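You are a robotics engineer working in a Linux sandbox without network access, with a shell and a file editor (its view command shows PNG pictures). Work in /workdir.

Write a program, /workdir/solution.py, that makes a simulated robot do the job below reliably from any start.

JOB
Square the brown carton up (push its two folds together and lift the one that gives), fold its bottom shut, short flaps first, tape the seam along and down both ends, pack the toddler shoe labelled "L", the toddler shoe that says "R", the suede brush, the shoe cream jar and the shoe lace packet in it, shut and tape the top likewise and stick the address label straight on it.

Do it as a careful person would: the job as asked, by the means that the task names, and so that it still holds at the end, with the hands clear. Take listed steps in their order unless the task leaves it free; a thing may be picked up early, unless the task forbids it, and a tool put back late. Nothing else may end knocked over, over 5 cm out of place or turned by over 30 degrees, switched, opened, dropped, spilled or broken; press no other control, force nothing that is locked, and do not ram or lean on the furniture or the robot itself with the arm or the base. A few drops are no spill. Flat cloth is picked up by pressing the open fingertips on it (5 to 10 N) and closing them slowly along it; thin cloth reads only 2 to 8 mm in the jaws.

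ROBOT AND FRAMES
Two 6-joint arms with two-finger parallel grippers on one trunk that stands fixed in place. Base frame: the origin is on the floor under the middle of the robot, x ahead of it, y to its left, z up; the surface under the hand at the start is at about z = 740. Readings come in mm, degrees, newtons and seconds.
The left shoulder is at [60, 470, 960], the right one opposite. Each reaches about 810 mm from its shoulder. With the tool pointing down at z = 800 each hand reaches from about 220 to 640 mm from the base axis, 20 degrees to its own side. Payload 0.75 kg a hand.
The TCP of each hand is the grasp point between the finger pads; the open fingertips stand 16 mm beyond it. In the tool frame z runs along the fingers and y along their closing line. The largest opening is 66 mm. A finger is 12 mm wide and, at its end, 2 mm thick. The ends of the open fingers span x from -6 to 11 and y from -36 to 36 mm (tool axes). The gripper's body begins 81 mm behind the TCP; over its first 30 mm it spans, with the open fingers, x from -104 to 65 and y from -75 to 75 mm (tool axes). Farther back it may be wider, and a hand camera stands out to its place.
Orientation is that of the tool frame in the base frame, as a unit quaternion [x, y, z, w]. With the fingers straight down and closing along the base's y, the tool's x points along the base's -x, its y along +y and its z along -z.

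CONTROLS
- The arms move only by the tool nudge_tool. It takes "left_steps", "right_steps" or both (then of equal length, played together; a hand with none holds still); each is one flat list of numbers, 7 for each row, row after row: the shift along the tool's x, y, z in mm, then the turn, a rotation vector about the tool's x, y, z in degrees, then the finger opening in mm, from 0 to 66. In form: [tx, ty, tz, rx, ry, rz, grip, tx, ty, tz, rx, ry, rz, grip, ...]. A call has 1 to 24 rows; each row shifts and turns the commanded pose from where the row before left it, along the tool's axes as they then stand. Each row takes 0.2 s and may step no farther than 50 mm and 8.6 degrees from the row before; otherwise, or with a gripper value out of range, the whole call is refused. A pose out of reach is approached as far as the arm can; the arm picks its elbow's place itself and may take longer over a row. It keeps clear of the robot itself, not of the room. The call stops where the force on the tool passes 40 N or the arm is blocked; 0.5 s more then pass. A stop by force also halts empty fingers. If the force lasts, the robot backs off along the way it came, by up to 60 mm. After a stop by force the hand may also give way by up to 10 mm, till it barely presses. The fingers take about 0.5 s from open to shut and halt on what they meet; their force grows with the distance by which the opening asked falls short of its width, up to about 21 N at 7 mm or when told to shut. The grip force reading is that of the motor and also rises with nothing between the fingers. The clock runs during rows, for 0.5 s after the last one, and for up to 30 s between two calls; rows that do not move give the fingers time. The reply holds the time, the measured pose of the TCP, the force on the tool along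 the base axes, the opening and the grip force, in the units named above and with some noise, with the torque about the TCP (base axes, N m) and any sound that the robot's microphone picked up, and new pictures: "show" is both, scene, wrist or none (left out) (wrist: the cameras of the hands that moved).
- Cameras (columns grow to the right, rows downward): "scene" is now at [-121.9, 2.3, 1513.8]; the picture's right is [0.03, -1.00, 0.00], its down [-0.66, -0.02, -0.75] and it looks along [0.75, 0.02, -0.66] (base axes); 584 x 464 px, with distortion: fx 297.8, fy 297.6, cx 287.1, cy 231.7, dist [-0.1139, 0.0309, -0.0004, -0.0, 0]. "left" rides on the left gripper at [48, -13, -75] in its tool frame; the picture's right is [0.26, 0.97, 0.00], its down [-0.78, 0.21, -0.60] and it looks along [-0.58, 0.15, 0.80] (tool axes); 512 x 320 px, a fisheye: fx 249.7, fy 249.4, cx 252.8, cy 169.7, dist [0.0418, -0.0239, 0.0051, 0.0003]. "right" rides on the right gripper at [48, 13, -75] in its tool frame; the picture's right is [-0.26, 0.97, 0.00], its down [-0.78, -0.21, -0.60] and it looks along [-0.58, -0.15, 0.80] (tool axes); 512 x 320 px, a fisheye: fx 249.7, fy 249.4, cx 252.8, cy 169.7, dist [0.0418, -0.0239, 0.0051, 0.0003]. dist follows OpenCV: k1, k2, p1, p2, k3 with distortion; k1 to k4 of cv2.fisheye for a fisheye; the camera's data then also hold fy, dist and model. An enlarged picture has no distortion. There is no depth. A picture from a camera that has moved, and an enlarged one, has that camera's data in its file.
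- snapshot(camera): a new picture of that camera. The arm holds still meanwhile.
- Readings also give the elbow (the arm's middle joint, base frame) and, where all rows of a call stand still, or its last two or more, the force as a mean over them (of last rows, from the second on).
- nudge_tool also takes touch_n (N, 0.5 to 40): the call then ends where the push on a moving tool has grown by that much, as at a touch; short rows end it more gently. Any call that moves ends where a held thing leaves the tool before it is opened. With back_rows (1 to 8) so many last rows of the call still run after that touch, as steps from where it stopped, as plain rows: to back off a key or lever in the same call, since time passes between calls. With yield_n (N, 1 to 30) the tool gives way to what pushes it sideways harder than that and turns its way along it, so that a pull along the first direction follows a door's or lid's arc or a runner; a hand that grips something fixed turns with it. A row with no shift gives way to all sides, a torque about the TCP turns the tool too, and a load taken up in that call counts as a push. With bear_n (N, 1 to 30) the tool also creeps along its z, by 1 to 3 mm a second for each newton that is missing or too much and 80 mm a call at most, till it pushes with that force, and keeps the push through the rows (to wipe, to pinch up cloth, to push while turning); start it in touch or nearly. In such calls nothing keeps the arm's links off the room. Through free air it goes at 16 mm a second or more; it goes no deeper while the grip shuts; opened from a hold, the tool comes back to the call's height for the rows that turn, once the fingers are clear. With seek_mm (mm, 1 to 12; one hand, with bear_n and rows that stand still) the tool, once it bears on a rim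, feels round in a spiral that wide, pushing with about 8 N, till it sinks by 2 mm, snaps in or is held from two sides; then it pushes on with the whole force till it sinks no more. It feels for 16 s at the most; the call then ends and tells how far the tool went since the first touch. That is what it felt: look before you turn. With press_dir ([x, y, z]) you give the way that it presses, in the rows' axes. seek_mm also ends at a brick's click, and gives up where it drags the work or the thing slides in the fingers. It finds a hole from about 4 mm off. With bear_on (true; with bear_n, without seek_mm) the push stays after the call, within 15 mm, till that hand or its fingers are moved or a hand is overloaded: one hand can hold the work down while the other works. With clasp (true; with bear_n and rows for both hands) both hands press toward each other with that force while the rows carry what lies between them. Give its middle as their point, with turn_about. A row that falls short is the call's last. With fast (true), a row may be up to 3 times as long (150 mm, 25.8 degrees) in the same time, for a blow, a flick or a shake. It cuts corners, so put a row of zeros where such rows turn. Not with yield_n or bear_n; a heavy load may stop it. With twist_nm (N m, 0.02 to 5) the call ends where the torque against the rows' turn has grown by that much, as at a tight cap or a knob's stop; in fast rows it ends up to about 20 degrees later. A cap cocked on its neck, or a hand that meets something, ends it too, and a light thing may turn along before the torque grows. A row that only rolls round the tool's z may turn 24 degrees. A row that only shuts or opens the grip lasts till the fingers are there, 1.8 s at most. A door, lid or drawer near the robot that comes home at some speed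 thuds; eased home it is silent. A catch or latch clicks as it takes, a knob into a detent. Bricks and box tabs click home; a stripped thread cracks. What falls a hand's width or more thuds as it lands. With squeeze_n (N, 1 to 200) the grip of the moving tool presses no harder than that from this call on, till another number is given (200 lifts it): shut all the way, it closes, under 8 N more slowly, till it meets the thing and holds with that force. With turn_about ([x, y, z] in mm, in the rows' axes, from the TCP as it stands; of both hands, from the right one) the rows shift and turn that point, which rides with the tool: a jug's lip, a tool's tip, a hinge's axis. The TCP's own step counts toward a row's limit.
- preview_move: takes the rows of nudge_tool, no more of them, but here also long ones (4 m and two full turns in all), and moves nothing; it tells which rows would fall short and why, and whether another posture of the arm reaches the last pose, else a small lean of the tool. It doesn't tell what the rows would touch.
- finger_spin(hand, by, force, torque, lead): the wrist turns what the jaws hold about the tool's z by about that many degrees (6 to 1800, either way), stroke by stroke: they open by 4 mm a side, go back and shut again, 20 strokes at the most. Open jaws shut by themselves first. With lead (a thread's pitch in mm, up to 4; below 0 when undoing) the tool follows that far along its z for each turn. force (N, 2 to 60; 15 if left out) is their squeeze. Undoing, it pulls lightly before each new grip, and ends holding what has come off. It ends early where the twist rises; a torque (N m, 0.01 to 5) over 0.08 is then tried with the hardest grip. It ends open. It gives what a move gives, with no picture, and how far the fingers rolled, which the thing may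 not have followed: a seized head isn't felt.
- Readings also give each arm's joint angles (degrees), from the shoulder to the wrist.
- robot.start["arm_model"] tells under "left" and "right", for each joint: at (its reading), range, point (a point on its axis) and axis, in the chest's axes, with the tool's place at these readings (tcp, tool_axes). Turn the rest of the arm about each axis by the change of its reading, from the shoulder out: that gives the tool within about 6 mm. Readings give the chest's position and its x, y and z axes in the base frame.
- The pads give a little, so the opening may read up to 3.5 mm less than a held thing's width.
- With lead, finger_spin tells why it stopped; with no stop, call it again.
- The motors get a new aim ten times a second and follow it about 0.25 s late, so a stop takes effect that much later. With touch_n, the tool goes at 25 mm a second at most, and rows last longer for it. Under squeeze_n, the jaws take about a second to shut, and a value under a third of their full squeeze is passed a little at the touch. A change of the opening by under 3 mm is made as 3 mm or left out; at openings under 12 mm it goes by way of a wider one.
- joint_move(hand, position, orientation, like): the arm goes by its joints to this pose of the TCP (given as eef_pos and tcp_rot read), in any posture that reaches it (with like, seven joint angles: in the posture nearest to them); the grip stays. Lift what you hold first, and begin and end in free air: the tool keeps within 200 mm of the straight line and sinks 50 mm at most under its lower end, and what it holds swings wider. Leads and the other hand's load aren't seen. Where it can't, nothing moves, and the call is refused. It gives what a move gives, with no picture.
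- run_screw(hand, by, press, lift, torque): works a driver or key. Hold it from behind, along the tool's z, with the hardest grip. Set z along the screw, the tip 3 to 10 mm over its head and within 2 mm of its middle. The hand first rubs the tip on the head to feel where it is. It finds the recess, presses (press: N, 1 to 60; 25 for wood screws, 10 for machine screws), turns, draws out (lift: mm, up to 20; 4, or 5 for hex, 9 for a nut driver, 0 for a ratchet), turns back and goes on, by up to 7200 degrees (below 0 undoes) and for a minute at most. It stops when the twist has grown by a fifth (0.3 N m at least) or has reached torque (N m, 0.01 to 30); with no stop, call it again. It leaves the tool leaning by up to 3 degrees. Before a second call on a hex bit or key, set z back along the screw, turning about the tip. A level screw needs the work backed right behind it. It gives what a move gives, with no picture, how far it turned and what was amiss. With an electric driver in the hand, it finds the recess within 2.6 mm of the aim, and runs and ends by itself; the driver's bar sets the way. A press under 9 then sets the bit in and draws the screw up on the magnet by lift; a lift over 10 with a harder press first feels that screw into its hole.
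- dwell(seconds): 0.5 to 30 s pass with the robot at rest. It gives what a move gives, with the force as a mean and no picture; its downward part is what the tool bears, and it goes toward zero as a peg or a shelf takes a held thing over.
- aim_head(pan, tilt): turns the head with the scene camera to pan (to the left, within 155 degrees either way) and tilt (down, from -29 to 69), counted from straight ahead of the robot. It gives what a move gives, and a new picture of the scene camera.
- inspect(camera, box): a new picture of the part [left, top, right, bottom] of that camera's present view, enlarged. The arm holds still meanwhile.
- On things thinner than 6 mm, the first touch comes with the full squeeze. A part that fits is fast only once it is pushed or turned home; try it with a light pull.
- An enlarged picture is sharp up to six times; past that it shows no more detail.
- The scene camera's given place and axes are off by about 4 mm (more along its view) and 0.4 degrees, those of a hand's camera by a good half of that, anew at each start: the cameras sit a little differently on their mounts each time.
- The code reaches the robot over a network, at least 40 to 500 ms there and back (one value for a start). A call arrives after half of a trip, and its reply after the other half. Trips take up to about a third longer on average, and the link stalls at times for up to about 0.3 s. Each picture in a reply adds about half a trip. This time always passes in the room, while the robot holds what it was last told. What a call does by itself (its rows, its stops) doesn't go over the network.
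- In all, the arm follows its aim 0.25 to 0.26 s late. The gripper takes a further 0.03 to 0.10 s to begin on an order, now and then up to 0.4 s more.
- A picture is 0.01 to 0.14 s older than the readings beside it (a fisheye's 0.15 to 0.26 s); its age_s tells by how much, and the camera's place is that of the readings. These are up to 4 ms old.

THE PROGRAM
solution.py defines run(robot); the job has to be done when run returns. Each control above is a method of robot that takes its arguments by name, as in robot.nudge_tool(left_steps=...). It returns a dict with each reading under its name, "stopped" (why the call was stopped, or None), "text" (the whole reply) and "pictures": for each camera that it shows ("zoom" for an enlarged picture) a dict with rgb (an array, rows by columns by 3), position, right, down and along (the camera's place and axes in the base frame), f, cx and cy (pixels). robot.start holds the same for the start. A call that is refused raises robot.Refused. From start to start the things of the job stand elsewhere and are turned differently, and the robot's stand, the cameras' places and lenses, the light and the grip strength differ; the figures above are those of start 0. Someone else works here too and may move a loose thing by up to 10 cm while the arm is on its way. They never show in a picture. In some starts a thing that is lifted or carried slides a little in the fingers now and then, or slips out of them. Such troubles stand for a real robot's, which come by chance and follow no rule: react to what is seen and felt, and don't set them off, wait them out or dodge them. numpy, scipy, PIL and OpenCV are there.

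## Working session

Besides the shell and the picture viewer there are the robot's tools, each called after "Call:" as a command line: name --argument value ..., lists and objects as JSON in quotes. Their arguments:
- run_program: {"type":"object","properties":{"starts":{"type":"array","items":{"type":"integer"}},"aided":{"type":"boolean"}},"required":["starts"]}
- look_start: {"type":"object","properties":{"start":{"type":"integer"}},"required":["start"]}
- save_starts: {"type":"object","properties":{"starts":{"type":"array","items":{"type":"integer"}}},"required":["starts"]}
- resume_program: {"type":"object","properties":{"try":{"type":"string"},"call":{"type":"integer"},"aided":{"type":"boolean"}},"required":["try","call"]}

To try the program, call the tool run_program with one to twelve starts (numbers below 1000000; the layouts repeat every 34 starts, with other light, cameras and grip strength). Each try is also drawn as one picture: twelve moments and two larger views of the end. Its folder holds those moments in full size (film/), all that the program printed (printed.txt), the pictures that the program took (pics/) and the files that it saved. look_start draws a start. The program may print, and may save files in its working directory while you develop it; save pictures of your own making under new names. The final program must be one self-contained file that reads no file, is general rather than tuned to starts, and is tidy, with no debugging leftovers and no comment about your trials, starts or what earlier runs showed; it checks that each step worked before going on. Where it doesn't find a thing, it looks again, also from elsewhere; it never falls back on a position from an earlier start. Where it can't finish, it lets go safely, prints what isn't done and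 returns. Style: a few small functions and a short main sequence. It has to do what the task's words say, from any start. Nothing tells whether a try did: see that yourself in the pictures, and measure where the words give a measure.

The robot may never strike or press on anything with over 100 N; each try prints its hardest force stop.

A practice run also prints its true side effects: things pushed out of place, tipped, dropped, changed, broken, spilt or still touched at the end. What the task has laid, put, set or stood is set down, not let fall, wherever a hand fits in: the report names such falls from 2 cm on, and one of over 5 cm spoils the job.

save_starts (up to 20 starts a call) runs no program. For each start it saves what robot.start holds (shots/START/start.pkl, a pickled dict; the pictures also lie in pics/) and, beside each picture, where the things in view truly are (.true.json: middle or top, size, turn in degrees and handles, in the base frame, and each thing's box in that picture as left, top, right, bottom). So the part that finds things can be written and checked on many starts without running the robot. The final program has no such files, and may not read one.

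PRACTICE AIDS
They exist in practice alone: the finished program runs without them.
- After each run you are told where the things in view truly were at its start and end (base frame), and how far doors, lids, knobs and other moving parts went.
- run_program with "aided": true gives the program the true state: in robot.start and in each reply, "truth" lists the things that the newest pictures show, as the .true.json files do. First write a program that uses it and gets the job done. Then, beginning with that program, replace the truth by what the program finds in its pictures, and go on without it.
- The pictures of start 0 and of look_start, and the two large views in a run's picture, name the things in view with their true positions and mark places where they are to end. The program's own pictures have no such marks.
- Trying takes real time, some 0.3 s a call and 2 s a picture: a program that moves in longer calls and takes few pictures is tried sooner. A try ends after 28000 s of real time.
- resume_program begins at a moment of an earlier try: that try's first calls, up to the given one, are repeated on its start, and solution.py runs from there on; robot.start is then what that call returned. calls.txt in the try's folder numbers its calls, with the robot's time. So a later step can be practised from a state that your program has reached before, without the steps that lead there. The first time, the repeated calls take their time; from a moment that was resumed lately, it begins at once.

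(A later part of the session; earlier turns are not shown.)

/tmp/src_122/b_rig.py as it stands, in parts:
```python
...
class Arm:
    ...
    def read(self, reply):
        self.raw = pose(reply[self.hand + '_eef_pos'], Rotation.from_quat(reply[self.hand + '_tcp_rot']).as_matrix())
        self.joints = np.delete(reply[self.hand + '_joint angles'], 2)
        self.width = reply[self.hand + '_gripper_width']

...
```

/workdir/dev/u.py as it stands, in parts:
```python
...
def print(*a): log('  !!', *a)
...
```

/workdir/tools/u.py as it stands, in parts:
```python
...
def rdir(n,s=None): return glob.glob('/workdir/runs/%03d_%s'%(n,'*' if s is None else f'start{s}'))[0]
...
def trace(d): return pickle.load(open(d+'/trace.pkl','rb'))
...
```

```bash
cd /workdir; grep -n -A14 "#349 STOP" runs/101_start140/log.txt | cut -c1-260; python3 - <<'E'
exec(open('/workdir/tools/u.py').read())
for r,s,a in ((101,'140',340),(114,'1041',165),(88,'52',100)):
    try: T=trace(rdir(r,s))
    except Exception as e: print(r,e); continue
    last=None
    for e in T:
        for t in e['r'].get('truth',[]):
            if 'gun' in t['name'] and e['n']>=a:
                k=(t['centre'],t['yaw'],t.get('tilt'))
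                if k!=last: print(r,e['n'],e['at'][-3:],k,t.get('handles'))
                last=k
E
grep -n -A62 "^def kind_of" src/*.py | cut -d- -f3- | head -120
```

```text
90:   #349 STOP ['tape_seam', 'put_gun', 'bring_gun_back', 'move'] stopped in row 6 (right hand): the held thing left the tool; the commanded pose is now the measured one
91-   ~ [0 0 0 0] |  | r(24) |  | [4 0 -2 1] |  | rrr | rrrr |  | [5 3 -1 0] |  | r |  | S
92-  !f ['confirm_flaps', 'confirm'] a 0.62 (391 -19 66) moved 13 err  [47 85 47 85] sh -2.9
93-  !f ['confirm_flaps', 'confirm'] a 0.89 (391 -19 66) moved 13 err  [90 90 90 90] sh -2.7
94-   ~ tints 53 1
95-   ~ tints 40 43
96-   ~ tints 49 44 43 42 38 38 37 35 31 29 28 26 25
97-   ~ tints 23 20 18 19 20 20 22 22 40 39 40 27 28
98-     T tape1 
99-== tape1 call 363 t 843.3 real 1248 cpu 43
100-   > carry
101-   f ['carry', 'unmoved'] a 0.90 (391 -19 66) moved 0 err  [90 90 90 90] sh -2.8
102-   f ['in_reach', 'look_at_carton'] a 0.92 (383 -11 63) moved 8 err  [90 90 90 90] sh -2.4
103-   > carry
104-   f ['carry', 'unmoved'] a 0.91 (382 -11 63) moved 0 err  [90 90 90 90] sh -2.6
114 165 ['grasp_gun', 'settle', 'move'] ([470.0, -315.0, 769.0], -6.0, 0) [[375.0, -323.0, 769.0]]
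114 168 ['grasp_gun', 'jaws', 'move'] ([470.0, -312.0, 769.0], -6.0, 0) [[376.0, -319.0, 769.0]]
114 169 ['take_gun', 'lift_gun', 'move'] ([468.0, -313.0, 769.0], -4.0, 0) [[373.0, -325.0, 769.0]]
114 186 ['grasp_gun', 'jaws', 'move'] ([468.0, -311.0, 769.0], -4.0, 0) [[374.0, -322.0, 769.0]]
114 187 ['take_gun', 'lift_gun', 'move'] ([451.0, -310.0, 878.0], -4.0, 57) [[399.0, -324.0, 956.0]]
114 188 ['take_gun', 'lift_gun', 'move'] ([522.0, -134.0, 1113.0], -15.0, 91) [[498.0, -123.0, 1205.0]]
114 189 ['check_hold', 'dev_f', 'snap'] ([522.0, -133.0, 1114.0], -14.0, 91) [[499.0, -123.0, 1206.0]]
114 190 ['dev_roll', 'roll', 'move'] ([562.0, -117.0, 1016.0], 148.0, 90) [[559.0, -116.0, 1111.0]]
114 191 ['roll_tape', 'settle', 'move'] ([562.0, -116.0, 1016.0], 147.0, 91) [[559.0, -116.0, 1111.0]]
114 192 ['roll_tape', 'settle', 'move'] ([561.0, -117.0, 1013.0], 149.0, 90) [[559.0, -116.0, 1108.0]]
114 193 ['dev_roll', 'roll', 'move'] ([548.0, -109.0, 1054.0], 164.0, 89) [[549.0, -107.0, 1149.0]]
114 194 ['dev_roll', 'roll', 'move'] ([521.0, -99.0, 1097.0], -25.0, 90) [[501.0, -88.0, 1189.0]]
114 196 ['dev_roll', 'roll', 'move'] ([483.0, -75.0, 1098.0], -24.0, 91) [[454.0, -60.0, 1188.0]]
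114 197 ['dev_roll', 'roll', 'move'] ([402.0, -32.0, 1089.0], -30.0, 90) [[371.0, -15.0, 1177.0]]
114 198 ['tape_seam', 'roll_tape', 'move'] ([401.0, -32.0, 1089.0], -30.0, 90) [[370.0, -15.0, 1177.0]]
114 200 ['dev_roll', 'roll', 'move'] ([297.0, 31.0, 1089.0], -30.0, 90) [[266.0, 48.0, 1177.0]]
114 201 ['dev_roll', 'roll', 'move'] ([173.0, 95.0, 1068.0], -29.0, 90) [[102.0, 135.0, 1117.0]]
114 202 ['tape_seam', 'roll_tape', 'move'] ([173.0, 96.0, 1068.0], -29.0, 90) [[102.0, 135.0, 1117.0]]
114 204 ['dev_roll', 'roll', 'move'] ([134.0, 118.0, 998.0], -29.0, 90) [[52.0, 164.0, 1005.0]]
114 205 ['dev_roll', 'roll', 'move'] ([167.0, 102.0, 997.0], -29.0, 89) [[84.0, 147.0, 1004.0]]
114 206 ['dev_roll', 'roll', 'move'] ([187.0, 89.0, 983.0], -28.0, 90) [[106.0, 133.0, 1008.0]]
114 207 ['dev_roll', 'roll', 'move'] ([220.0, 70.0, 1040.0], -29.0, 90) [[166.0, 100.0, 1111.0]]
114 208 ['dev_roll', 'roll', 'move'] ([340.0, 6.0, 1147.0], -27.0, 90) [[313.0, 21.0, 1237.0]]
114 209 ['tape_seam', 'roll_tape', 'move'] ([340.0, 6.0, 1148.0], -27.0, 90) [[313.0, 21.0, 1238.0]]
114 210 ['put_gun', 'bring_gun_back', 'move'] ([477.0, -257.0, 976.0], -21.0, 64) [[427.0, -256.0, 1056.0]]
114 211 ['put_gun', 'bring_gun_back', 'move'] ([454.0, -312.0, 901.0], -4.0, 58) [[403.0, -325.0, 981.0]]
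114 212 ['check_hold', 'dev_f', 'snap'] ([453.0, -312.0, 901.0], -5.0, 58) [[403.0, -325.0, 980.0]]
114 213 ['put_gun', 'bring_gun_back', 'move'] ([454.0, -313.0, 902.0], -4.0, 56) [[401.0, -326.0, 980.0]]
114 214 ['bring_gun_back', 'settle', 'move'] ([453.0, -312.0, 905.0], -4.0, 55) [[399.0, -325.0, 982.0]]
114 215 ['tape_seam', 'put_gun', 'move'] ([454.0, -312.0, 881.0], -4.0, 55) [[400.0, -325.0, 958.0]]
114 216 ['tape_seam', 'put_gun', 'move'] ([468.0, -315.0, 769.0], -4.0, 0) [[373.0, -327.0, 769.0]]
114 264 ['take_gun', 'lift_gun', 'move'] ([452.0, -314.0, 877.0], -4.0, 56) [[400.0, -327.0, 955.0]]
114 265 ['take_gun', 'lift_gun', 'move'] ([533.0, -128.0, 1115.0], -15.0, 91) [[510.0, -118.0, 1206.0]]
114 266 ['check_hold', 'dev_f', 'snap'] ([535.0, -128.0, 1116.0], -13.0, 91) [[510.0, -118.0, 1208.0]]
114 267 ['dev_roll', 'roll', 'move'] ([573.0, -110.0, 1016.0], 152.0, 90) [[570.0, -109.0, 1111.0]]
114 268 ['roll_tape', 'settle', 'move'] ([573.0, -107.0, 1018.0], 147.0, 91) [[569.0, -107.0, 1113.0]]
114 269 ['roll_tape', 'settle', 'move'] ([572.0, -108.0, 1015.0], 149.0, 91) [[569.0, -108.0, 1110.0]]
114 270 ['dev_roll', 'roll', 'move'] ([564.0, -106.0, 1054.0], 175.0, 88) [[561.0, -101.0, 1149.0]]
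114 271 ['dev_roll', 'roll', 'move'] ([532.0, -94.0, 1095.0], -14.0, 91) [[511.0, -85.0, 1187.0]]
114 272 ['check_hold', 'dev_f', 'snap'] ([531.0, -94.0, 1095.0], -14.0, 91) [[511.0, -85.0, 1187.0]]
114 273 ['dev_roll', 'roll', 'move'] ([493.0, -72.0, 1098.0], -24.0, 91) [[463.0, -58.0, 1187.0]]
114 274 ['dev_roll', 'roll', 'move'] ([410.0, -32.0, 1089.0], -31.0, 89) [[380.0, -14.0, 1178.0]]
114 277 ['dev_roll', 'roll', 'move'] ([303.0, 28.0, 1089.0], -30.0, 89) [[272.0, 45.0, 1177.0]]
114 278 ['dev_roll', 'roll', 'move'] ([178.0, 88.0, 1068.0], -27.0, 90) [[105.0, 125.0, 1118.0]]
114 279 ['tape_seam', 'roll_tape', 'move'] ([178.0, 88.0, 1069.0], -27.0, 90) [[105.0, 126.0, 1118.0]]
114 280 ['check_hold', 'dev_f', 'snap'] ([178.0, 89.0, 1069.0], -27.0, 90) [[105.0, 126.0, 1118.0]]
114 281 ['dev_roll', 'roll', 'move'] ([138.0, 109.0, 998.0], -27.0, 90) [[54.0, 152.0, 1005.0]]
114 282 ['dev_roll', 'roll', 'move'] ([166.0, 94.0, 994.0], -28.0, 90) [[82.0, 138.0, 1008.0]]
114 283 ['dev_roll', 'roll', 'move'] ([182.0, 85.0, 982.0], -28.0, 91) [[103.0, 128.0, 1013.0]]
114 284 ['dev_roll', 'roll', 'move'] ([223.0, 65.0, 1037.0], -30.0, 89) [[173.0, 93.0, 1113.0]]
114 285 ['dev_roll', 'roll', 'move'] ([347.0, 5.0, 1145.0], -22.0, 91) [[319.0, 18.0, 1235.0]]
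114 286 ['tape_seam', 'roll_tape', 'move'] ([347.0, 5.0, 1146.0], -21.0, 91) [[319.0, 17.0, 1236.0]]
114 287 ['put_gun', 'bring_gun_back', 'move'] ([471.0, -273.0, 952.0], -16.0, 64) [[423.0, -277.0, 1034.0]]
114 288 ['put_gun', 'bring_gun_back', 'move'] ([453.0, -316.0, 898.0], -5.0, 59) [[404.0, -329.0, 978.0]]
114 289 ['check_hold', 'dev_f', 'snap'] ([452.0, -317.0, 897.0], -5.0, 59) [[404.0, -330.0, 977.0]]
114 290 ['put_gun', 'bring_gun_back', 'move'] ([454.0, -316.0, 903.0], -4.0, 56) [[401.0, -330.0, 980.0]]
114 291 ['bring_gun_back', 'settle', 'move'] ([454.0, -315.0, 904.0], -4.0, 55) [[400.0, -329.0, 981.0]]
114 292 ['tape_seam', 'put_gun', 'move'] ([454.0, -315.0, 879.0], -4.0, 55) [[400.0, -329.0, 957.0]]
114 293 ['tape_seam', 'put_gun', 'move'] ([469.0, -319.0, 769.0], -4.0, 0) [[374.0, -330.0, 769.0]]
114 482 ['grasp_gun', 'jaws', 'move'] ([469.0, -318.0, 769.0], -4.0, 0) [[374.0, -329.0, 769.0]]
114 483 ['take_gun', 'lift_gun', 'move'] ([453.0, -316.0, 877.0], -4.0, 56) [[400.0, -330.0, 955.0]]
114 484 ['take_gun', 'lift_gun', 'move'] ([534.0, -152.0, 1023.0], -21.0, 91) [[511.0, -141.0, 1115.0]]
114 485 ['check_hold', 'dev_f', 'snap'] ([533.0, -151.0, 1023.0], -21.0, 91) [[511.0, -140.0, 1115.0]]
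114 486 ['dev_roll', 'roll', 'move'] ([574.0, -134.0, 931.0], 145.0, 91) [[571.0, -134.0, 1026.0]]
114 487 ['dev_roll', 'roll', 'move'] ([565.0, -127.0, 974.0], 156.0, 90) [[562.0, -126.0, 1069.0]]
114 488 ['dev_roll', 'roll', 'move'] ([533.0, -118.0, 1011.0], -50.0, 89) [[513.0, -106.0, 1104.0]]
114 489 ['check_hold', 'dev_f', 'snap'] ([532.0, -119.0, 1012.0], -50.0, 89) [[513.0, -106.0, 1104.0]]
114 490 ['dev_roll', 'roll', 'move'] ([494.0, -94.0, 1015.0], -22.0, 91) [[464.0, -80.0, 1104.0]]
114 491 ['dev_roll', 'roll', 'move'] ([412.0, -51.0, 1005.0], -32.0, 89) [[383.0, -34.0, 1093.0]]
114 492 ['tape_seam', 'roll_tape', 'move'] ([412.0, -51.0, 1005.0], -31.0, 89) [[382.0, -34.0, 1093.0]]
114 493 ['tape_seam', 'roll_tape', 'move'] ([411.0, -51.0, 1005.0], -31.0, 89) [[382.0, -34.0, 1093.0]]
114 494 ['dev_roll', 'roll', 'move'] ([306.0, 11.0, 1005.0], -30.0, 90) [[275.0, 28.0, 1093.0]]
114 495 ['dev_roll', 'roll', 'move'] ([183.0, 75.0, 985.0], -29.0, 90) [[112.0, 113.0, 1034.0]]
114 497 ['check_hold', 'dev_f', 'snap'] ([183.0, 75.0, 985.0], -28.0, 90) [[111.0, 114.0, 1035.0]]
114 498 ['dev_roll', 'roll', 'move'] ([145.0, 97.0, 916.0], -29.0, 90) [[62.0, 143.0, 922.0]]
114 499 ['dev_roll', 'roll', 'move'] ([174.0, 84.0, 914.0], -28.0, 90) [[91.0, 128.0, 925.0]]
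114 500 ['dev_roll', 'roll', 'move'] ([194.0, 72.0, 898.0], -29.0, 91) [[115.0, 115.0, 930.0]]
114 501 ['dev_roll', 'roll', 'move'] ([229.0, 50.0, 953.0], -31.0, 89) [[180.0, 80.0, 1028.0]]
114 502 ['dev_roll', 'roll', 'move'] ([352.0, -13.0, 1061.0], -19.0, 91) [[322.0, 0.0, 1150.0]]
114 503 ['tape_seam', 'roll_tape', 'move'] ([352.0, -13.0, 1062.0], -18.0, 92) [[322.0, -1.0, 1151.0]]
114 504 ['put_gun', 'bring_gun_back', 'move'] ([480.0, -267.0, 946.0], -19.0, 65) [[431.0, -267.0, 1027.0]]
114 505 ['put_gun', 'bring_gun_back', 'move'] ([454.0, -317.0, 896.0], -4.0, 59) [[404.0, -331.0, 976.0]]
114 506 ['check_hold', 'dev_f', 'snap'] ([453.0, -318.0, 896.0], -4.0, 59) [[404.0, -332.0, 976.0]]
114 507 ['put_gun', 'bring_gun_back', 'move'] ([454.0, -319.0, 903.0], -4.0, 56) [[400.0, -332.0, 981.0]]
114 508 ['bring_gun_back', 'settle', 'move'] ([454.0, -318.0, 905.0], -4.0, 55) [[400.0, -331.0, 982.0]]
114 509 ['tape_seam', 'put_gun', 'move'] ([454.0, -317.0, 880.0], -4.0, 56) [[401.0, -331.0, 957.0]]
114 510 ['tape_seam', 'put_gun', 'move'] ([468.0, -321.0, 769.0], -4.0, 0) [[374.0, -332.0, 769.0]]
114 564 ['grasp_gun', 'jaws', 'move'] ([468.0, -320.0, 769.0], -5.0, 0) [[374.0, -329.0, 769.0]]
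114 565 ['dev_g', 'shift_gun', 'move'] ([456.0, -355.0, 769.0], 11.0, 0) [[367.0, -390.0, 769.0]]
88 108 ['attempt', 'withdraw', 'move'] ([411.0, -396.0, 769.0], 6.0, 0) [[320.0, -423.0, 769.0]]
88 232 ['grasp_gun', 'jaws', 'move'] ([412.0, -395.0, 769.0], 5.0, 0) [[320.0, -421.0, 769.0]]
88 233 ['dev_g', 'shift_gun', 'move'] ([429.0, -355.0, 770.0], -10.0, 1) [[334.0, -356.0, 771.0]]
88 234 ['let_gun_go', 'jaws', 'move'] ([429.0, -355.0, 769.0], -10.0, 0) [[334.0, -355.0, 769.0]]
88 241 ['grasp_gun', 'jaws', 'move'] ([430.0, -355.0, 769.0], -10.0, 0) [[334.0, -355.0, 769.0]]
88 242 ['take_gun', 'lift_gun', 'move'] ([417.0, -353.0, 876.0], -11.0, 56) [[362.0, -360.0, 954.0]]
88 243 ['take_gun', 'lift_gun', 'move'] ([530.0, -98.0, 1108.0], -26.0, 90) [[508.0, -87.0, 1200.0]]
88 244 ['check_hold', 'dev_f', 'snap'] ([531.0, -98.0, 1108.0], -25.0, 90) [[509.0, -87.0, 1200.0]]
88 245 ['dev_roll', 'roll', 'move'] ([550.0, -111.0, 1024.0], 150.0, 90) [[548.0, -111.0, 1119.0]]
88 246 ['roll_tape', 'settle', 'move'] ([549.0, -110.0, 1022.0], 151.0, 90) [[548.0, -110.0, 1117.0]]
88 247 ['roll_tape', 'settle', 'move'] ([551.0, -110.0, 1026.0], 149.0, 90) [[549.0, -110.0, 1121.0]]
88 248 ['dev_roll', 'roll', 'move'] ([547.0, -107.0, 1056.0], 167.0, 89) [[546.0, -104.0, 1151.0]]
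88 249 ['dev_roll', 'roll', 'move'] ([513.0, -93.0, 1101.0], -29.0, 90) [[492.0, -81.0, 1193.0]]
88 251 ['dev_roll', 'roll', 'move'] ([475.0, -68.0, 1100.0], -23.0, 91) [[445.0, -53.0, 1189.0]]
88 252 ['dev_roll', 'roll', 'move'] ([392.0, -27.0, 1089.0], -32.0, 89) [[361.0, -9.0, 1177.0]]
88 254 ['tape_seam', 'roll_tape', 'move'] ([391.0, -27.0, 1089.0], -32.0, 89) [[361.0, -9.0, 1177.0]]
88 255 ['dev_roll', 'roll', 'move'] ([285.0, 35.0, 1089.0], -33.0, 89) [[253.0, 53.0, 1177.0]]
88 256 ['dev_roll', 'roll', 'move'] ([159.0, 98.0, 1065.0], -29.0, 89) [[87.0, 137.0, 1113.0]]
88 258 ['dev_roll', 'roll', 'move'] ([120.0, 118.0, 990.0], -28.0, 90) [[36.0, 163.0, 995.0]]
88 259 ['dev_roll', 'roll', 'move'] ([150.0, 105.0, 992.0], -27.0, 91) [[67.0, 147.0, 1011.0]]
88 261 ['dev_roll', 'roll', 'move'] ([206.0, 72.0, 1042.0], -28.0, 90) [[150.0, 102.0, 1113.0]]
88 262 ['dev_roll', 'roll', 'move'] ([326.0, 9.0, 1150.0], -26.0, 90) [[298.0, 23.0, 1239.0]]
88 263 ['tape_seam', 'roll_tape', 'move'] ([326.0, 8.0, 1149.0], -26.0, 90) [[298.0, 22.0, 1239.0]]
88 264 ['tape_seam', 'put_gun', 'move'] ([442.0, -298.0, 953.0], -24.0, 62) [[392.0, -295.0, 1034.0]]
88 265 ['tape_seam', 'put_gun', 'move'] ([317.0, -215.0, 767.0], -27.0, 176) [[242.0, -157.0, 761.0]]
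src/f_track.py:11:def kind_of(name):
    return name.split()[-1]


def note(rig, name, place=None):
    """Keeps where a thing lies; without a place, forgets it."""
    rig.places.pop(name, None), rig.blocks.pop(name, None)
    if place is not None:
        rig.places[name] = place
        rig.blocks[name] = (gun_boxes(raised(place, GUN_HIGH)) if name == 'gun' else
                            [box(place, (-57, -52, 0), (90, 52, 78))] if name == 'label' else [thing_box(kind_of(name), place)])


def sightings(rig, view, kind, window, strictness=1):
    """The poses of things of that kind on the table; what is in the carton or drawn on the leaflet does not count."""
    view.hide(corners(rig.carton.boxes()))
    view.hide(at(rig.leaflet, shell((10, -205, 10), (60, 205, 290), 999)))
    return [place for sure, place in find(view, kind, window) if sure > SURE[kind] * strictness]


def take_stock(rig, view, names, window):
    """Notes each thing seen under the name of the nearest one known."""
    for kind in dict.fromkeys(map(kind_of, names)):
        free = [name for name in names if kind_of(name) == kind]
        for place in sightings(rig, view, kind, window)[:len(free)]:
            name = min(free, key=lambda name: gap(rig.places[name], place) if name in rig.places else 40)
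            free.remove(name)
            note(rig, name, place)


def viewpoint(side, target, far):
    """A pose with room to spare from which the hand's camera sees the target."""
    views = (looking(side, target, far, 0, el, roll) for el in (70, 55, 40) for roll in (140, 90, 0))
    return max(views, key=lambda t: min(room(side, [t]), 12))


def look_round(rig, hand):
    """Looks for the things on that side with the scene camera, and for those still missing with the hand's camera."""
    side, window = SIDE[hand], AREAS[hand]
    names = [name for name in WANTED[hand] if name not in rig.packed]
    missing = lambda: [name for name in names if name not in rig.places]
    take_stock(rig, rig.zoom(vec(np.mean(window[:2]), np.mean(window[2:]), TABLE + 30), 300), names, window)
    for x, y in LOOKOUTS:
        if missing():
            with suppress(Trouble):
                rig.go(hand, [viewpoint(side, vec(x, y * side, TABLE), 340)])
                take_stock(rig, rig.snap(hand), names, window)
    expect(not missing(), f'not to be found: {", ".join(missing())}')


def look_closely(rig, hand, name):
    """The pose of a thing as the hand's camera sees it, which has to be about where it was."""
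    was = rig.places[name]
    x, y = was[:2, 3]
    seen = sightings(rig, rig.snap(hand), kind_of(name), (x - 120, x + 120, y - 120, y + 120), 0.65)
    place = min(seen, key=lambda t: gap(t, was), default=None)
    note(rig, name, place)
    expect(place is not None and gap(place, was) < 35, f'the {name} is not where it was')
    return place


def look_at(rig, hand, name):
    """Takes the hand's camera to a thing, after looking round for it if need be, and gives its pose."""
```

```bash
cd /workdir; sed -n '/the label/,$p' src/i_pack.py; cat tools/dry4.py; sed -n 1,10p src/f_track.py; sed -n '/^def look_at(/,/^def /p' src/f_track.py
```

```text
    """Where the label's free end is pinched; fingers that come from the side keep farther from the feeder's edge."""
    return vec(np.interp(az, (45, 90), (-38, -47)), -17, 0)


def on_label(az, h=0, dx=0, pitch=8):
    """The fingers on the corner of the label, in the label's frame."""
    return pose(label_corner(az) + (dx, 0, h)) @ turn(LEFT, pitch) @ point((0, 0, 0), az, 0, 90)


def peeling(label, az):
    hand = label @ point(label_corner(az), az, 8, 90)
    pulled = lambda out, h: shifted(hand, h * UP - out * label[:3, 0])
    return [raised(back(hand, 60), 90), back(hand, 50), hand, pulled(25, 6), pulled(50, 60), pulled(0, 120)]


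def laying(goal, az):
    """The hand's way down to the lid, and out from under the label."""
    down = [goal @ on_label(az, *key) for key in ((62, 8, 10), (44, 8, 10), (25, 3, 12), (8, 0, 14))]
    return down + [goal @ move_by(4, -34) @ on_label(az, 13, 0, 14), goal @ move_by(4, -50) @ on_label(az, 100, 0, 14)]


def dab(goal, x, y=0, h=0):
    return point(at(goal, (x, y, h)), -88, 52)


def plan_label(rig, label, work):
    """Where the label goes, along the seam or at need across it, and from which side it is pinched: (goal, azimuth)."""
    def eases(plan):
        goal, az = plan
        yield clear_of_things(rig, np.vstack([at(t, GRIPPER_POINTS) for t in laying(goal, az)])) + 3
        yield room(1, [dab(goal, 25, 0, 90), dab(goal, 48, -22), dab(goal, -48, -22)]) + 3
        yield room(-1, densely(peeling(label, az) + laying(goal, az), 2)) + 3
        with rig.without('label'):
            yield ease(rig, 'right', peeling(label, az), 26)
    goals = [(cost + abs(s) / 16, work @ move_by(t, s, LID) @ turn(UP, yaw))
             for cost, t, yaw in ((0, -42, -90), (13, -22, 0)) for s in range(-50, 26, 15)]
    return best_place([(cost + abs(az - 50) / 15, (goal, az)) for cost, goal in goals for az in range(10, 91, 10)], eases)


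def take_label(rig, label, goal, az):
    way = peeling(label, az) + laying(goal, az)[:1]
    rig.go('right', densely(way + laying(goal, az)[1:]), grip=26)
    rig.move(right=way[1])
    rig.settle('right')
    rig.move(right=way[2], speed=50)
    rig.settle('right')
    rig.jaws('right', 0)
    rig.move(right=way[3], speed=25)
    rig.move(right=way[4:], speed=90)


def label_over(rig, goal):
    """Whether something white hangs over that place on the lid."""
    view = rig.zoom(goal[:3, 3], 150)
    brown = view.sample(cardness(view), view.project(at(goal, shell((-26, 5, 58), (0, 28, 59), 4))))
    return np.mean(brown > 0.5) < 0.5


def lay_label(rig, goal, az):
    """Lowers the label's drooping end on the lid, pins it and draws the fingers out from under the other end."""
    way = laying(goal, az)
    rig.go('left', [dab(goal, 25, 0, 150), dab(goal, 25), dab(goal, 50), dab(goal, -50)], grip=0)
    rig.move(right=way[0])
    rig.settle('right')
    rig.move(right=way[1:4], speed=30)
    rig.move(left=dab(goal, 25, 0, 15))
    rig.settle('left')
    rig.move(left=rig.left.pushing(dab(goal, 25), -8 * UP), speed=30, rest=1)
    rig.jaws('right', 14)
    rig.move(right=way[4], speed=30)
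    rig.move(right=way[5])
    rig.move(left=dab(goal, 25, 0, 40), speed=60)


def press_label(rig, goal):
    """Dabs the label down from end to end; stroking it would drag the carton along."""
    rig.go('left', [dab(goal, 25, 0, 40), dab(goal, 50), dab(goal, -50)], grip=0)
    for x in (48, 3, -22, -46):
        pressed = rig.left.pushing(dab(goal, x), -6 * UP)
        rig.move(left=[dab(goal, x, 0, 20), pressed, pressed, dab(goal, x, 0, 20)], speed=60)
    rig.move(left=dab(goal, -46, 0, 120))


def label_straight(rig, goal):
    view, (x, y) = rig.zoom(goal[:3, 3], 150), goal[:2, 3]
    view.pose = spot(x, y, 0, LABEL_HIGH) @ inv(goal) @ view.pose
    sure, label = find(view, 'label', (x - 60, x + 60, y - 60, y + 60))[0]
    return sure > SURE['label'] and abs(yaw_of(label)) < 8
"""dry4.py starts: kinematic dry run of src/ with ideal perception; reports reach, clearance and time"""
exec(open('/workdir/tools/dry2.py').read().split("if __name__")[0])
exec(open('/workdir/tools/w.py').read().split("def fake_rig")[0].split('\n',1)[1])
import traceback; LEAF=pickle.load(open("/workdir/v/leaflets.pkl","rb"))
SRC=''.join(open(p).read() for p in sorted(glob.glob('/workdir/src/*.py'))).replace('if apart() > flat_span','if 0 and flat_span')
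for st in map(int,sys.argv[1:] or range(34)):
    ns={}; exec(compile(SRC,'sol','exec'),ns); t0=time.time()
    F,Gn,A,I=layout(st); fake=Fake(pickle.load(open(f'/workdir/shots/{st}/start.pkl','rb')),[])
    true={{'shoe2':'other shoe'}.get(k,k):p for k,p in I.items()}; true.update(gun=Gn,label=A); worst={}; rng=np.random.default_rng(int(os.environ.get('J',0))*100+st)
    for k in list(true)[:5]*('J' in os.environ):
        for _ in range(30):
            p=shifted(true[k],np.r_[rng.uniform(-70,70,2),0])@turn(UP,rng.uniform(-20,20))
            if distance(corners([thing_box(k.split()[-1],p)],15),[thing_box(j.split()[-1],true[j]) for j in list(true)[:-2] if j!=k]+[box(F,(-150,-300,0),(150,130,50)),box(pose(),(0,-900,0),(250,900,900)),box(LEAF[st],(-10,-230,0),(140,230,300))])>10 and k in NAMES or k=='other shoe' and 0: true[k]=p; break
    L=[]; R=[]
    ns['WANTED']={h:[n for n in v if n in true] for h,v in ns['WANTED'].items()}
    ns['JOB']=[j for j in ns['JOB'] if 'fifth' not in j[0] or len(true)==7]
    def look_round(g,hand):
        R[:]=[g]
        for n in ns['WANTED'][hand]:
            if n not in g.packed: ns['note'](g,n,true[n])
    def look_closely(g,hand,n): ns['note'](g,n,true[n]); return true[n]
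    def found(self,v,reach):
        self.agreement,self.shear=1,0
        if type(self).__name__=='Flat': self.place=true.get('flat',F)
        return self
    def rake(g,n,r=ns['draw_in']):
        m,o,h,e=ns['plan_drawing'](g,n); L.append('%s(%d %d) %s:%d'%(n,*true[n][:2,3],'pinch' if o>60 else 'rake',m))
        r(g,n)
        true[n]=shifted(true[n],(e-h)[:3,3]*(1,1,0)*(1 if o>60 else .8))
    def shift_gun(g,a,b,r=ns['shift_gun']): true['gun']=raised(b,-29); L.append('shift'); return r(g,a,b)
    def slide_flat(g,a,b,r=ns['slide_flat']): r(g,a,b); true['flat']=b; L.append('slide')
    def plan_label(g,l,w,r=ns['plan_label'],bp=ns['best_place']):
        def spy(ps,es): b=bp(ps,es); L.append('label %s az%d %s'%(at(inv(w),b[0][:3,3])[:2],b[1],[int(e) for e in es(b)])); return b
        ns['best_place']=spy
        try: return r(g,l,w)
        finally: ns['best_place']=bp
    ns['plan_label']=plan_label
    def expect(h,o):
        if 'fingers' not in o and 'label' not in o and not h: raise ns['Trouble'](o)
    ns['Carton'].find=ns['Flat'].find=found
    ns.update(shift_gun=shift_gun,slide_flat=slide_flat,look_round=look_round,look_closely=look_closely,survey_flat=lambda g,f:F,find_placard=lambda v:LEAF[st],peek=lambda *a:0,
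              expect=expect,draw_in=rake,print=lambda *a:'All' in a[0] or L.append('\n   '+' '.join(a)[-50:]+str([(f.name,f.lineno) for f in traceback.extract_tb(sys.exc_info()[2])][1:4])),find=lambda *a:[(1,pose())],tape_on=lambda g:1,check_hold=lambda g:0,label_over=lambda *a:1,label_straight=lambda *a:1,holds=lambda *a:1)
    def each():
        fr=[f.name for f in traceback.extract_stack() if f.filename=='sol']; where=[n for n in fr if n not in ('run','attempt','move','call','f','settle','jaws','roll','snap')][-1:]
        for h,side in SIDE.items():
            q=np.delete(fake.r[h+'_joint angles'],2); w=fake.r[h+'_gripper_width']; P=at(fake.T[h],hand_points(float(round(w)))); o='left' if side<0 else 'right'
            m={'q3':q[2]-37,'lim':joint_room(q)-3,'stand':distance(P,[STAND])-3,'arm':distance(P,arm_boxes(-side,np.delete(fake.r[o+'_joint angles'],2),fake.r[o+'_gripper_width'])[2:])+(10 if 'fold_right_long' in where else -3)}
            if h=='left' and where[0] in('draw_in','pick'): m['carton']=distance(P,R[0].blocks['carton'])
            for k,v in m.items():
                key=(*where,h[0],k)
                if v<worst.get(key,0): worst[key]=v
    fake.each=each
    ns['run'](fake)
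    print(st,*['%s:%d'%('/'.join(k),v) for k,v in worst.items()],'t%d cpu%d'%(fake.r['time_s'],time.time()-t0),*[l[:190] for l in dict.fromkeys(L)],flush=True)


# ---------------------------------------------------------------- keeping track of what is where

WANTED = {'left': ('shoe', 'other shoe', 'brush', 'jar', 'packet'), 'right': ('gun', 'label')}
AREAS = {'left': (250, 850, 0, 650), 'right': (280, 720, -650, -80)}
LOOKOUTS = (470, 470), (560, 250), (680, 420), (340, 300), (620, 100)
SURE = {'shoe': 0.25, 'brush': 0.38, 'packet': 0.25, 'jar': 0.3, 'gun': 0.13, 'label': 0.35}


def look_at(rig, hand, name):
    """Takes the hand's camera to a thing, after looking round for it if need be, and gives its pose."""
    if name not in rig.places:
        look_round(rig, hand)
    middle = at(rig.places[name], np.vstack(SHAPES[kind_of(name)]).mean(0))
    rig.go(hand, [viewpoint(SIDE[hand], middle, 250 if name == 'gun' else 200)], grip=66)
    return look_closely(rig, hand, name)


def note_carton(rig, carton):
```

```bash
cd /workdir; cat dev/hook.py dev/u.py dev/until.py dev/n6.py | cut -c1-200; cat tools/u.py | cut -c1-200; sed -n '/geometry/,/^# --.*arm/p' src/a_kin.py | grep -A2 -E "^def |^[A-Z]" | grep -v "^--" | grep -v '^$' | cut -c1-170 | head -90
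```

```text
# ================================================================ DEV HOOK
import pickle, time, traceback, sys
np.set_printoptions(precision=1, suppress=True, linewidth=220)
T0 = time.time()
SHOW = False


def log(*a):
    with open('log.txt', 'a') as f:
        f.write(' '.join(map(str, a)) + '\n')


class Spy:
    def __init__(s, robot, calls):
        s.robot, s.start, s.Refused, s.calls, s.trace, s.last, s.seen = robot, robot.start, robot.Refused, calls, [], robot.start, robot.start.get('truth', [])

    def __getattr__(s, name):
        def f(**kw):
            if SHOW and name == 'nudge_tool' and 'show' not in kw: kw['show'] = 'scene'
            try:
                r = getattr(s.robot, name)(**kw)
            except s.Refused as e:
                log('   REFUSED', name, e); raise
            s.calls += 1; s.reply = r; G.heard = getattr(G, 'heard', '') + str(r.get('heard') or '')
            if 'left_eef_pos' in r: s.last = r
            if r.get('truth'): s.seen = r['truth']
            fr = [x.name for x in traceback.extract_stack()[:-1] if x.name not in ('call', '<module>', 'run', 'dev_run', '<lambda>')][-4:]
            s.trace.append(dict(n=s.calls, name=name, at=fr, kw=kw if name == 'inspect' or name == 'snapshot' else None, aim={h: a.aim for h, a in G.arms.items()}, q={h: a.q for h, a in G.arms.items()
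                                r={k: v for k, v in r.items() if k not in ('pictures',)}, pics={c: {k: v for k, v in p.items() if k != 'rgb'} for c, p in (r.get('pictures') or {}).items()}))
            if r.get('stopped'): log(f'   #{s.calls} STOP', fr, r['stopped'][:150])
            return r
        return f


def truth(word, exact=False):
    return [t for t in G.robot.seen if (word == t['name'] if exact else word in t['name'])]


def say(hand, tag=''):
    a = G.arms[hand]; t = a.tcp
    log(f'  #{G.robot.calls} {tag} {hand[0]}', np.round(t[:3, 3]).astype(int), 'off', t[:3, 3] - a.aim[:3, 3], 'dq', a.joints - a.q, 'w', a.width, 'q', np.round(a.joints).astype(int))


def flaps_log(tag=''):
    def one(t):
        n = t['name'][13:].replace(' flap', '').replace('back', 'K').replace('front', 'F').replace('left', 'L').replace('right', 'R').replace(' bottom', 'b').replace(' top', 't').replace(' wall', 'w')
        return f"{n}={t['now']:.0f}" if 'now' in t else f"{n}{[int(x) for x in t.get('centre', t.get('top'))]} y{t['yaw']:.0f} t{t.get('tilt')}"
    log('     T', tag, ' '.join(sorted(one(t) for t in truth('carton') if not (abs(t.get('now', 9)) < 1 and 'top' in t['name']))))


STATES = {}


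def mark(name):
    G.call('dwell', seconds=0.5) if 'left_eef_pos' not in getattr(G.robot, 'reply', G.robot.start) else 0
    def plain(o):
        if type(o).__name__ in CLASSES: return ('__obj__', type(o).__name__, plain(o.__dict__))
        if isinstance(o, dict): return {k: plain(v) for k, v in o.items() if k not in ('robot', 'left', 'right') or isinstance(v, Arm) and 'blocks' not in o}
        if isinstance(o, list): return [plain(v) for v in o]
        if isinstance(o, np.ndarray) and o.size > 20000: return ('__zeros__', o.shape)
        return o
    STATES[name] = (G.robot.calls, pickle.dumps(plain(G.__dict__)))
    pickle.dump(STATES, open('states.pkl', 'wb'))
    log('==', name, 'call', G.robot.calls, 't', G.robot.last['time_s'], 'real %d cpu %d' % (time.time() - T0, time.process_time()))


CLASSES = ('Arm', 'View', 'Carton', 'Flat')


def revive(o):
    if isinstance(o, tuple) and o and isinstance(o[0], str) and o[0] == '__obj__':
        x = object.__new__(globals()[o[1]]); x.__dict__.update(revive(o[2])); return x
    if isinstance(o, tuple) and o and isinstance(o[0], str) and o[0] == '__zeros__': return np.zeros(o[1], np.uint8)
    return {k: revive(v) for k, v in o.items()} if isinstance(o, dict) else o


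real_run = globals().get('run')


def run(robot):
    global G
    G = Rig(Spy(robot, STATE[0] if STATE else 0))
    if STATE:
        G.__dict__.update(revive(pickle.loads(STATE[1]))); G.left, G.right = G.arms.values()
    try:
        dev_main(G)
    except Exception as e:
        log('FAIL', repr(e), [(f.name, f.lineno) for f in traceback.extract_tb(e.__traceback__)][1:])
    finally:
        try: mark('end')
        finally: pickle.dump(G.robot.trace, open('trace.pkl', 'wb'))
# ---- the real job, with marks and errors against the truth
NAMES = {'shoe': 'toddler shoe', 'brush': 'suede brush', 'jar': 'shoe cream jar', 'packet': 'shoe lace packet', 'gun': 'red tape gun', 'label': 'address label'}
def fp(t): return '(%d %d %d)' % (t[0, 3], t[1, 3], round(yaw_of(t)))
def rig_state(g): return (g.head_mount, {h: (a.zero, a.shift, a.mount, a.joints, a.width) for h, a in g.arms.items()})
def caller(n=1): return [f.name for f in traceback.extract_stack()[:-1] if not f.name.startswith(('dev_', '<', 'run')) and f.name != 'attempt'][-n - 2:]
def dev_tagger(f):
    def dev_f(self, *a):
        v = f(self, *a); e = self.robot.trace[-1]
        e.update(tag=caller(0)[-1], rig=rig_state(self), carton=self.carton and (type(self.carton).__name__, dict(self.carton.__dict__)), places=dict(self.places), step=STEP[0], tcp={h: a.tcp for h, a
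        return v
    return dev_f
Rig.zoom, Rig.snap = dev_tagger(Rig.zoom), dev_tagger(Rig.snap)
STEP = ['']
def fresh(): return G.robot.reply.get('truth') or []
def dev_find(f):
    def dev_g(self, view, reach):
        was = self.place; self = f(self, view, reach); T = {t['name'][13:]: t for t in fresh() if t['name'].startswith('brown carton')}; err = ''
        if '' in T:
            t = T['']; P = spot(*t['centre'][:2], yaw_of(self.place) + wrap(t['yaw'] + 90 - yaw_of(self.place), 180))
            P = P @ move_by(86.7) if type(self) is Carton and self.attitude[2, 2] > .5 else P
            d = inv(P @ move_by(y=85 * sin(getattr(self, 'shear', 0)))) @ self.place; err = np.r_[d[:2, 3], yaw_of(d)]
        odd = self.agreement < (.6 if type(self) is Carton else .5) or len(err) and max(abs(err) / (6, 6, 2)) > 1 or gap(was, self.place) > 12
        log('  !f' if odd else '   f', caller(0)[-2:], 'a %.2f' % self.agreement, fp(self.place), 'moved %d' % gap(was, self.place), 'err', err, *((self.upper.astype(int), 'sh %.1f' % self.shear) if t
        return self
    return dev_g
Carton.find, Flat.find = dev_find(Carton.find), dev_find(Flat.find)
def dev_note(f):
    def dev_g(rig, name, place=None):
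        was = rig.places.get(name); f(rig, name, place); k = kind_of(name)
        ts = [spot(*t['centre'][:2], t['yaw'] + 90 * (k == 'label')) for t in fresh() if t['name'] == NAMES[k]]
        if place is not None:
            d = inv(min(ts, key=lambda t: gap(t, place))) @ place if ts else None
            err = '' if d is None else np.r_[d[:2, 3], wrap(yaw_of(d), 180) * (k != 'jar')]
            odd = len(err) and max(abs(err) / (7, 7, 6)) > 1 or was is not None and gap(was, place) > 15
            log('  !n' if odd else '   n', caller(0)[-1:], name, fp(place), 'moved %d' % gap(was, place) if was is not None else 'new', 'err', err)
    return dev_g
note = dev_note(note)
def dev_logged(f):
    def dev_g(rig, *a):
        log('   >', f.__name__, *[fp(x) if isinstance(x, np.ndarray) else x for x in a if not isinstance(x, list)]); return f(rig, *a)
    return dev_g
draw_in, slide_flat, shift_gun, pick, carry = map(dev_logged, (draw_in, slide_flat, shift_gun, pick, carry))
def dev_roll(rig, work, keys, *a, f=roll, **k):
    rig.heard = ''; f(rig, work, keys, *a, **k); HEARD.append(rig.heard.replace('rip', 'r').replace('snap', 'S').replace(', ', '') + ('(%.0f)' % rig.right.width) * (rig.right.width > 22.9))
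def dev_hold(rig, f=check_hold):
    gun = f(rig); d = on_gun() @ inv(rig.hold); HEARD.append('[%d %d %d %d]' % (*(at(d, (-45, -15, 0)) + (45, 15, 0))[::2], *rotvec(d[:3, :3])[1:])); return gun
def dev_let(rig, f=let_gun_go): f(rig); log('   ~', ' | '.join(HEARD)); HEARD.clear()
def dev_tape(*a, f=tape_contrasts): t = f(*a); log('   ~ tints', *np.nan_to_num(100 * t, nan=-1).round().astype(int)); return t
HEARD = []
roll, check_hold, let_gun_go, tape_contrasts = dev_roll, dev_hold, dev_let, dev_tape
def print(*a): log('  !!', *a)
MARKS = 'survey room square near far stand shorts1 long1 shut1 tape1 flip pack1 pack2 pack3 pack4 pack5 shorts2 long2 shut2 tape2 fetch stick label home'.split()
def dev_main(g):
    for n in range(MARKS.index(FROM) + 1 if FROM else 0, MARKS.index(UNTIL) + 1):
        STEP[0] = MARKS[n]
        if not attempt(g, *(JOB + [('gun home', gun_back_home)])[n]): log('GAVE UP', MARKS[n]); break
        if MARKS[n] in ('square', 'far', 'stand', 'tape1', 'flip', 'tape2'): flaps_log(MARKS[n])
        if MARKS[n] == 'pack5': log('   in box', [(t['name'][-5:], *at(inv(g.carton.frame), t['centre']).round().astype(int).tolist(), t['tilt']) for t in g.call('aim_head', pan=0, tilt=52).get('truth
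        mark(MARKS[n])
    if UNTIL == 'home' or MARKS[n] != UNTIL: g.holder = None; withdraw(g)
UNTIL = 'home'
UNTIL = 'tape1'
def roll_down(rig, work, f=roll_down):
    global SHOW
    SHOW = True
    try: f(rig, work)
    finally: SHOW = False
def tape_on(rig, f=tape_on): f(rig); return True
"""helpers for the src/ generation"""
import sys,json,pickle,glob,os,time
from PIL import Image
exec(compile(''.join(open(p).read() for p in sorted(glob.glob('/workdir/src/*.py'))),'src','exec'))
np.set_printoptions(precision=1,suppress=True,linewidth=200)
def load(path):
    path=path.replace('.png','').replace('.json','')
    d=json.load(open(path+'.json')); d['rgb']=np.array(Image.open(path+'.png').convert('RGB'))
    return View(d)
def save(a,n='a'): Image.fromarray(a).save(f'/workdir/v/{n}.png')
def rdir(n,s=None): return glob.glob('/workdir/runs/%03d_%s'%(n,'*' if s is None else f'start{s}'))[0]
def rdirs(n): return sorted(glob.glob('/workdir/runs/%03d_*'%n),key=lambda d:int(d.split('start')[1]))
def trace(d): return pickle.load(open(d+'/trace.pkl','rb'))
def shots(d):
    """(trace entry, camera, View) for each picture of a run"""
    fs=[f for f in sorted(glob.glob(d+'/pics/*.png'),key=lambda f:int(os.path.basename(f).split('_')[0])) if '/000_' not in f]
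    es=[(t,c) for t in trace(d) for c in t['pics']]
    return [(t,c,f) for (t,c),f in zip(es,fs[len(fs)-len(es):])]
def tile(I,c,scale=1):
    I=[cv2.resize(i,None,fx=scale,fy=scale,interpolation=cv2.INTER_AREA) for i in I]
    h=max(i.shape[0] for i in I); w=max(i.shape[1] for i in I)
    I=[np.pad(i,((0,h-i.shape[0]),(0,w-i.shape[1]),(0,0))) for i in I]; I+=[I[0]*0]*(-len(I)%c)
    return np.vstack([np.hstack(I[i:i+c]) for i in range(0,len(I),c)])
def text(im,s,k=.6): return cv2.putText(np.ascontiguousarray(im),str(s),(4,int(26*k)),0,k,(0,255,0),2 if k>.5 else 1)
def things(s):
    out={}
    for c in ('scene','left','right'):
        for t in json.load(open(f'/workdir/shots/{s}/pics/000_{c}.true.json'))['things']:
            n=t['name']
            if n=='toddler shoe' and n in out and out[n]['centre']!=t['centre']: n='toddler shoe2'
            out.setdefault(n,t)
    return out
TABLE = 740.0
AHEAD, LEFT, UP = np.eye(3)
def vec(*a):
    return np.array(a, float)
def size(v):
    return float(np.linalg.norm(v))
def sin(degrees):
    return np.sin(np.radians(degrees))
def cos(degrees):
    return np.cos(np.radians(degrees))
def wrap(degrees, period=360):
    return (degrees + period / 2) % period - period / 2
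def bearing(v):
    return np.degrees(np.arctan2(v[1], v[0]))
def from_rotvec(v):
    return cv2.Rodrigues(np.radians(np.asarray(v, float)))[0]
def rotvec(m):
    return Rotation.from_matrix(m).as_rotvec(degrees=True)
def pose(p=(0, 0, 0), r=None):
    t = np.eye(4)
    t[:3, 3] = p
def move_by(x=0, y=0, z=0):
    return pose((x, y, z))
def turn(axis, degrees):
    return pose(r=from_rotvec(axis * degrees))
def spot(x, y, yaw, height=0):
    return pose((x, y, TABLE + height)) @ turn(UP, yaw)
def yaw_of(t):
    return bearing(t[:3, 0])
def inv(t):
    return pose(-t[:3, :3].T @ t[:3, 3], t[:3, :3].T)
def at(t, p):
    return np.asarray(p, float) @ t[:3, :3].T + t[:3, 3]
def shifted(t, d):
    return pose(t[:3, 3] + d, t[:3, :3])
def raised(t, d):
    return shifted(t, UP * d)
def back(t, d):
    return t @ move_by(z=-d)
def gap(a, b):
    return size(a[:3, 3] - b[:3, 3])
def twist(a, b):
    return rotvec(a[:3, :3].T @ b[:3, :3])
def blend(a, b, s):
    return pose(a[:3, 3] + s * (b[:3, 3] - a[:3, 3]), a[:3, :3] @ from_rotvec(s * twist(a, b)))
def densely(poses, n=3):
    return [blend(a, b, s) for a, b in zip(poses, poses[1:]) for s in np.arange(n) / n] + [poses[-1]]
def point(tip, az, el, roll=0):
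    """The TCP pose with the fingertips at tip, pointing to azimuth az and el below the level.
def box(frame, low, high):
    low, high = vec(*low), vec(*high)
    return frame @ pose((low + high) / 2), abs(high - low) / 2
def shell(low, high, step=28):
    """Points on the faces of a box."""
    grid = [np.linspace(a, b, 2 + int(abs(b - a) / step)) for a, b in zip(low, high)]
def distance(points, boxes):
    """The least distance of any of the points from any of the boxes, below zero inside one."""
    frames, halves = map(np.array, zip(*boxes))
```

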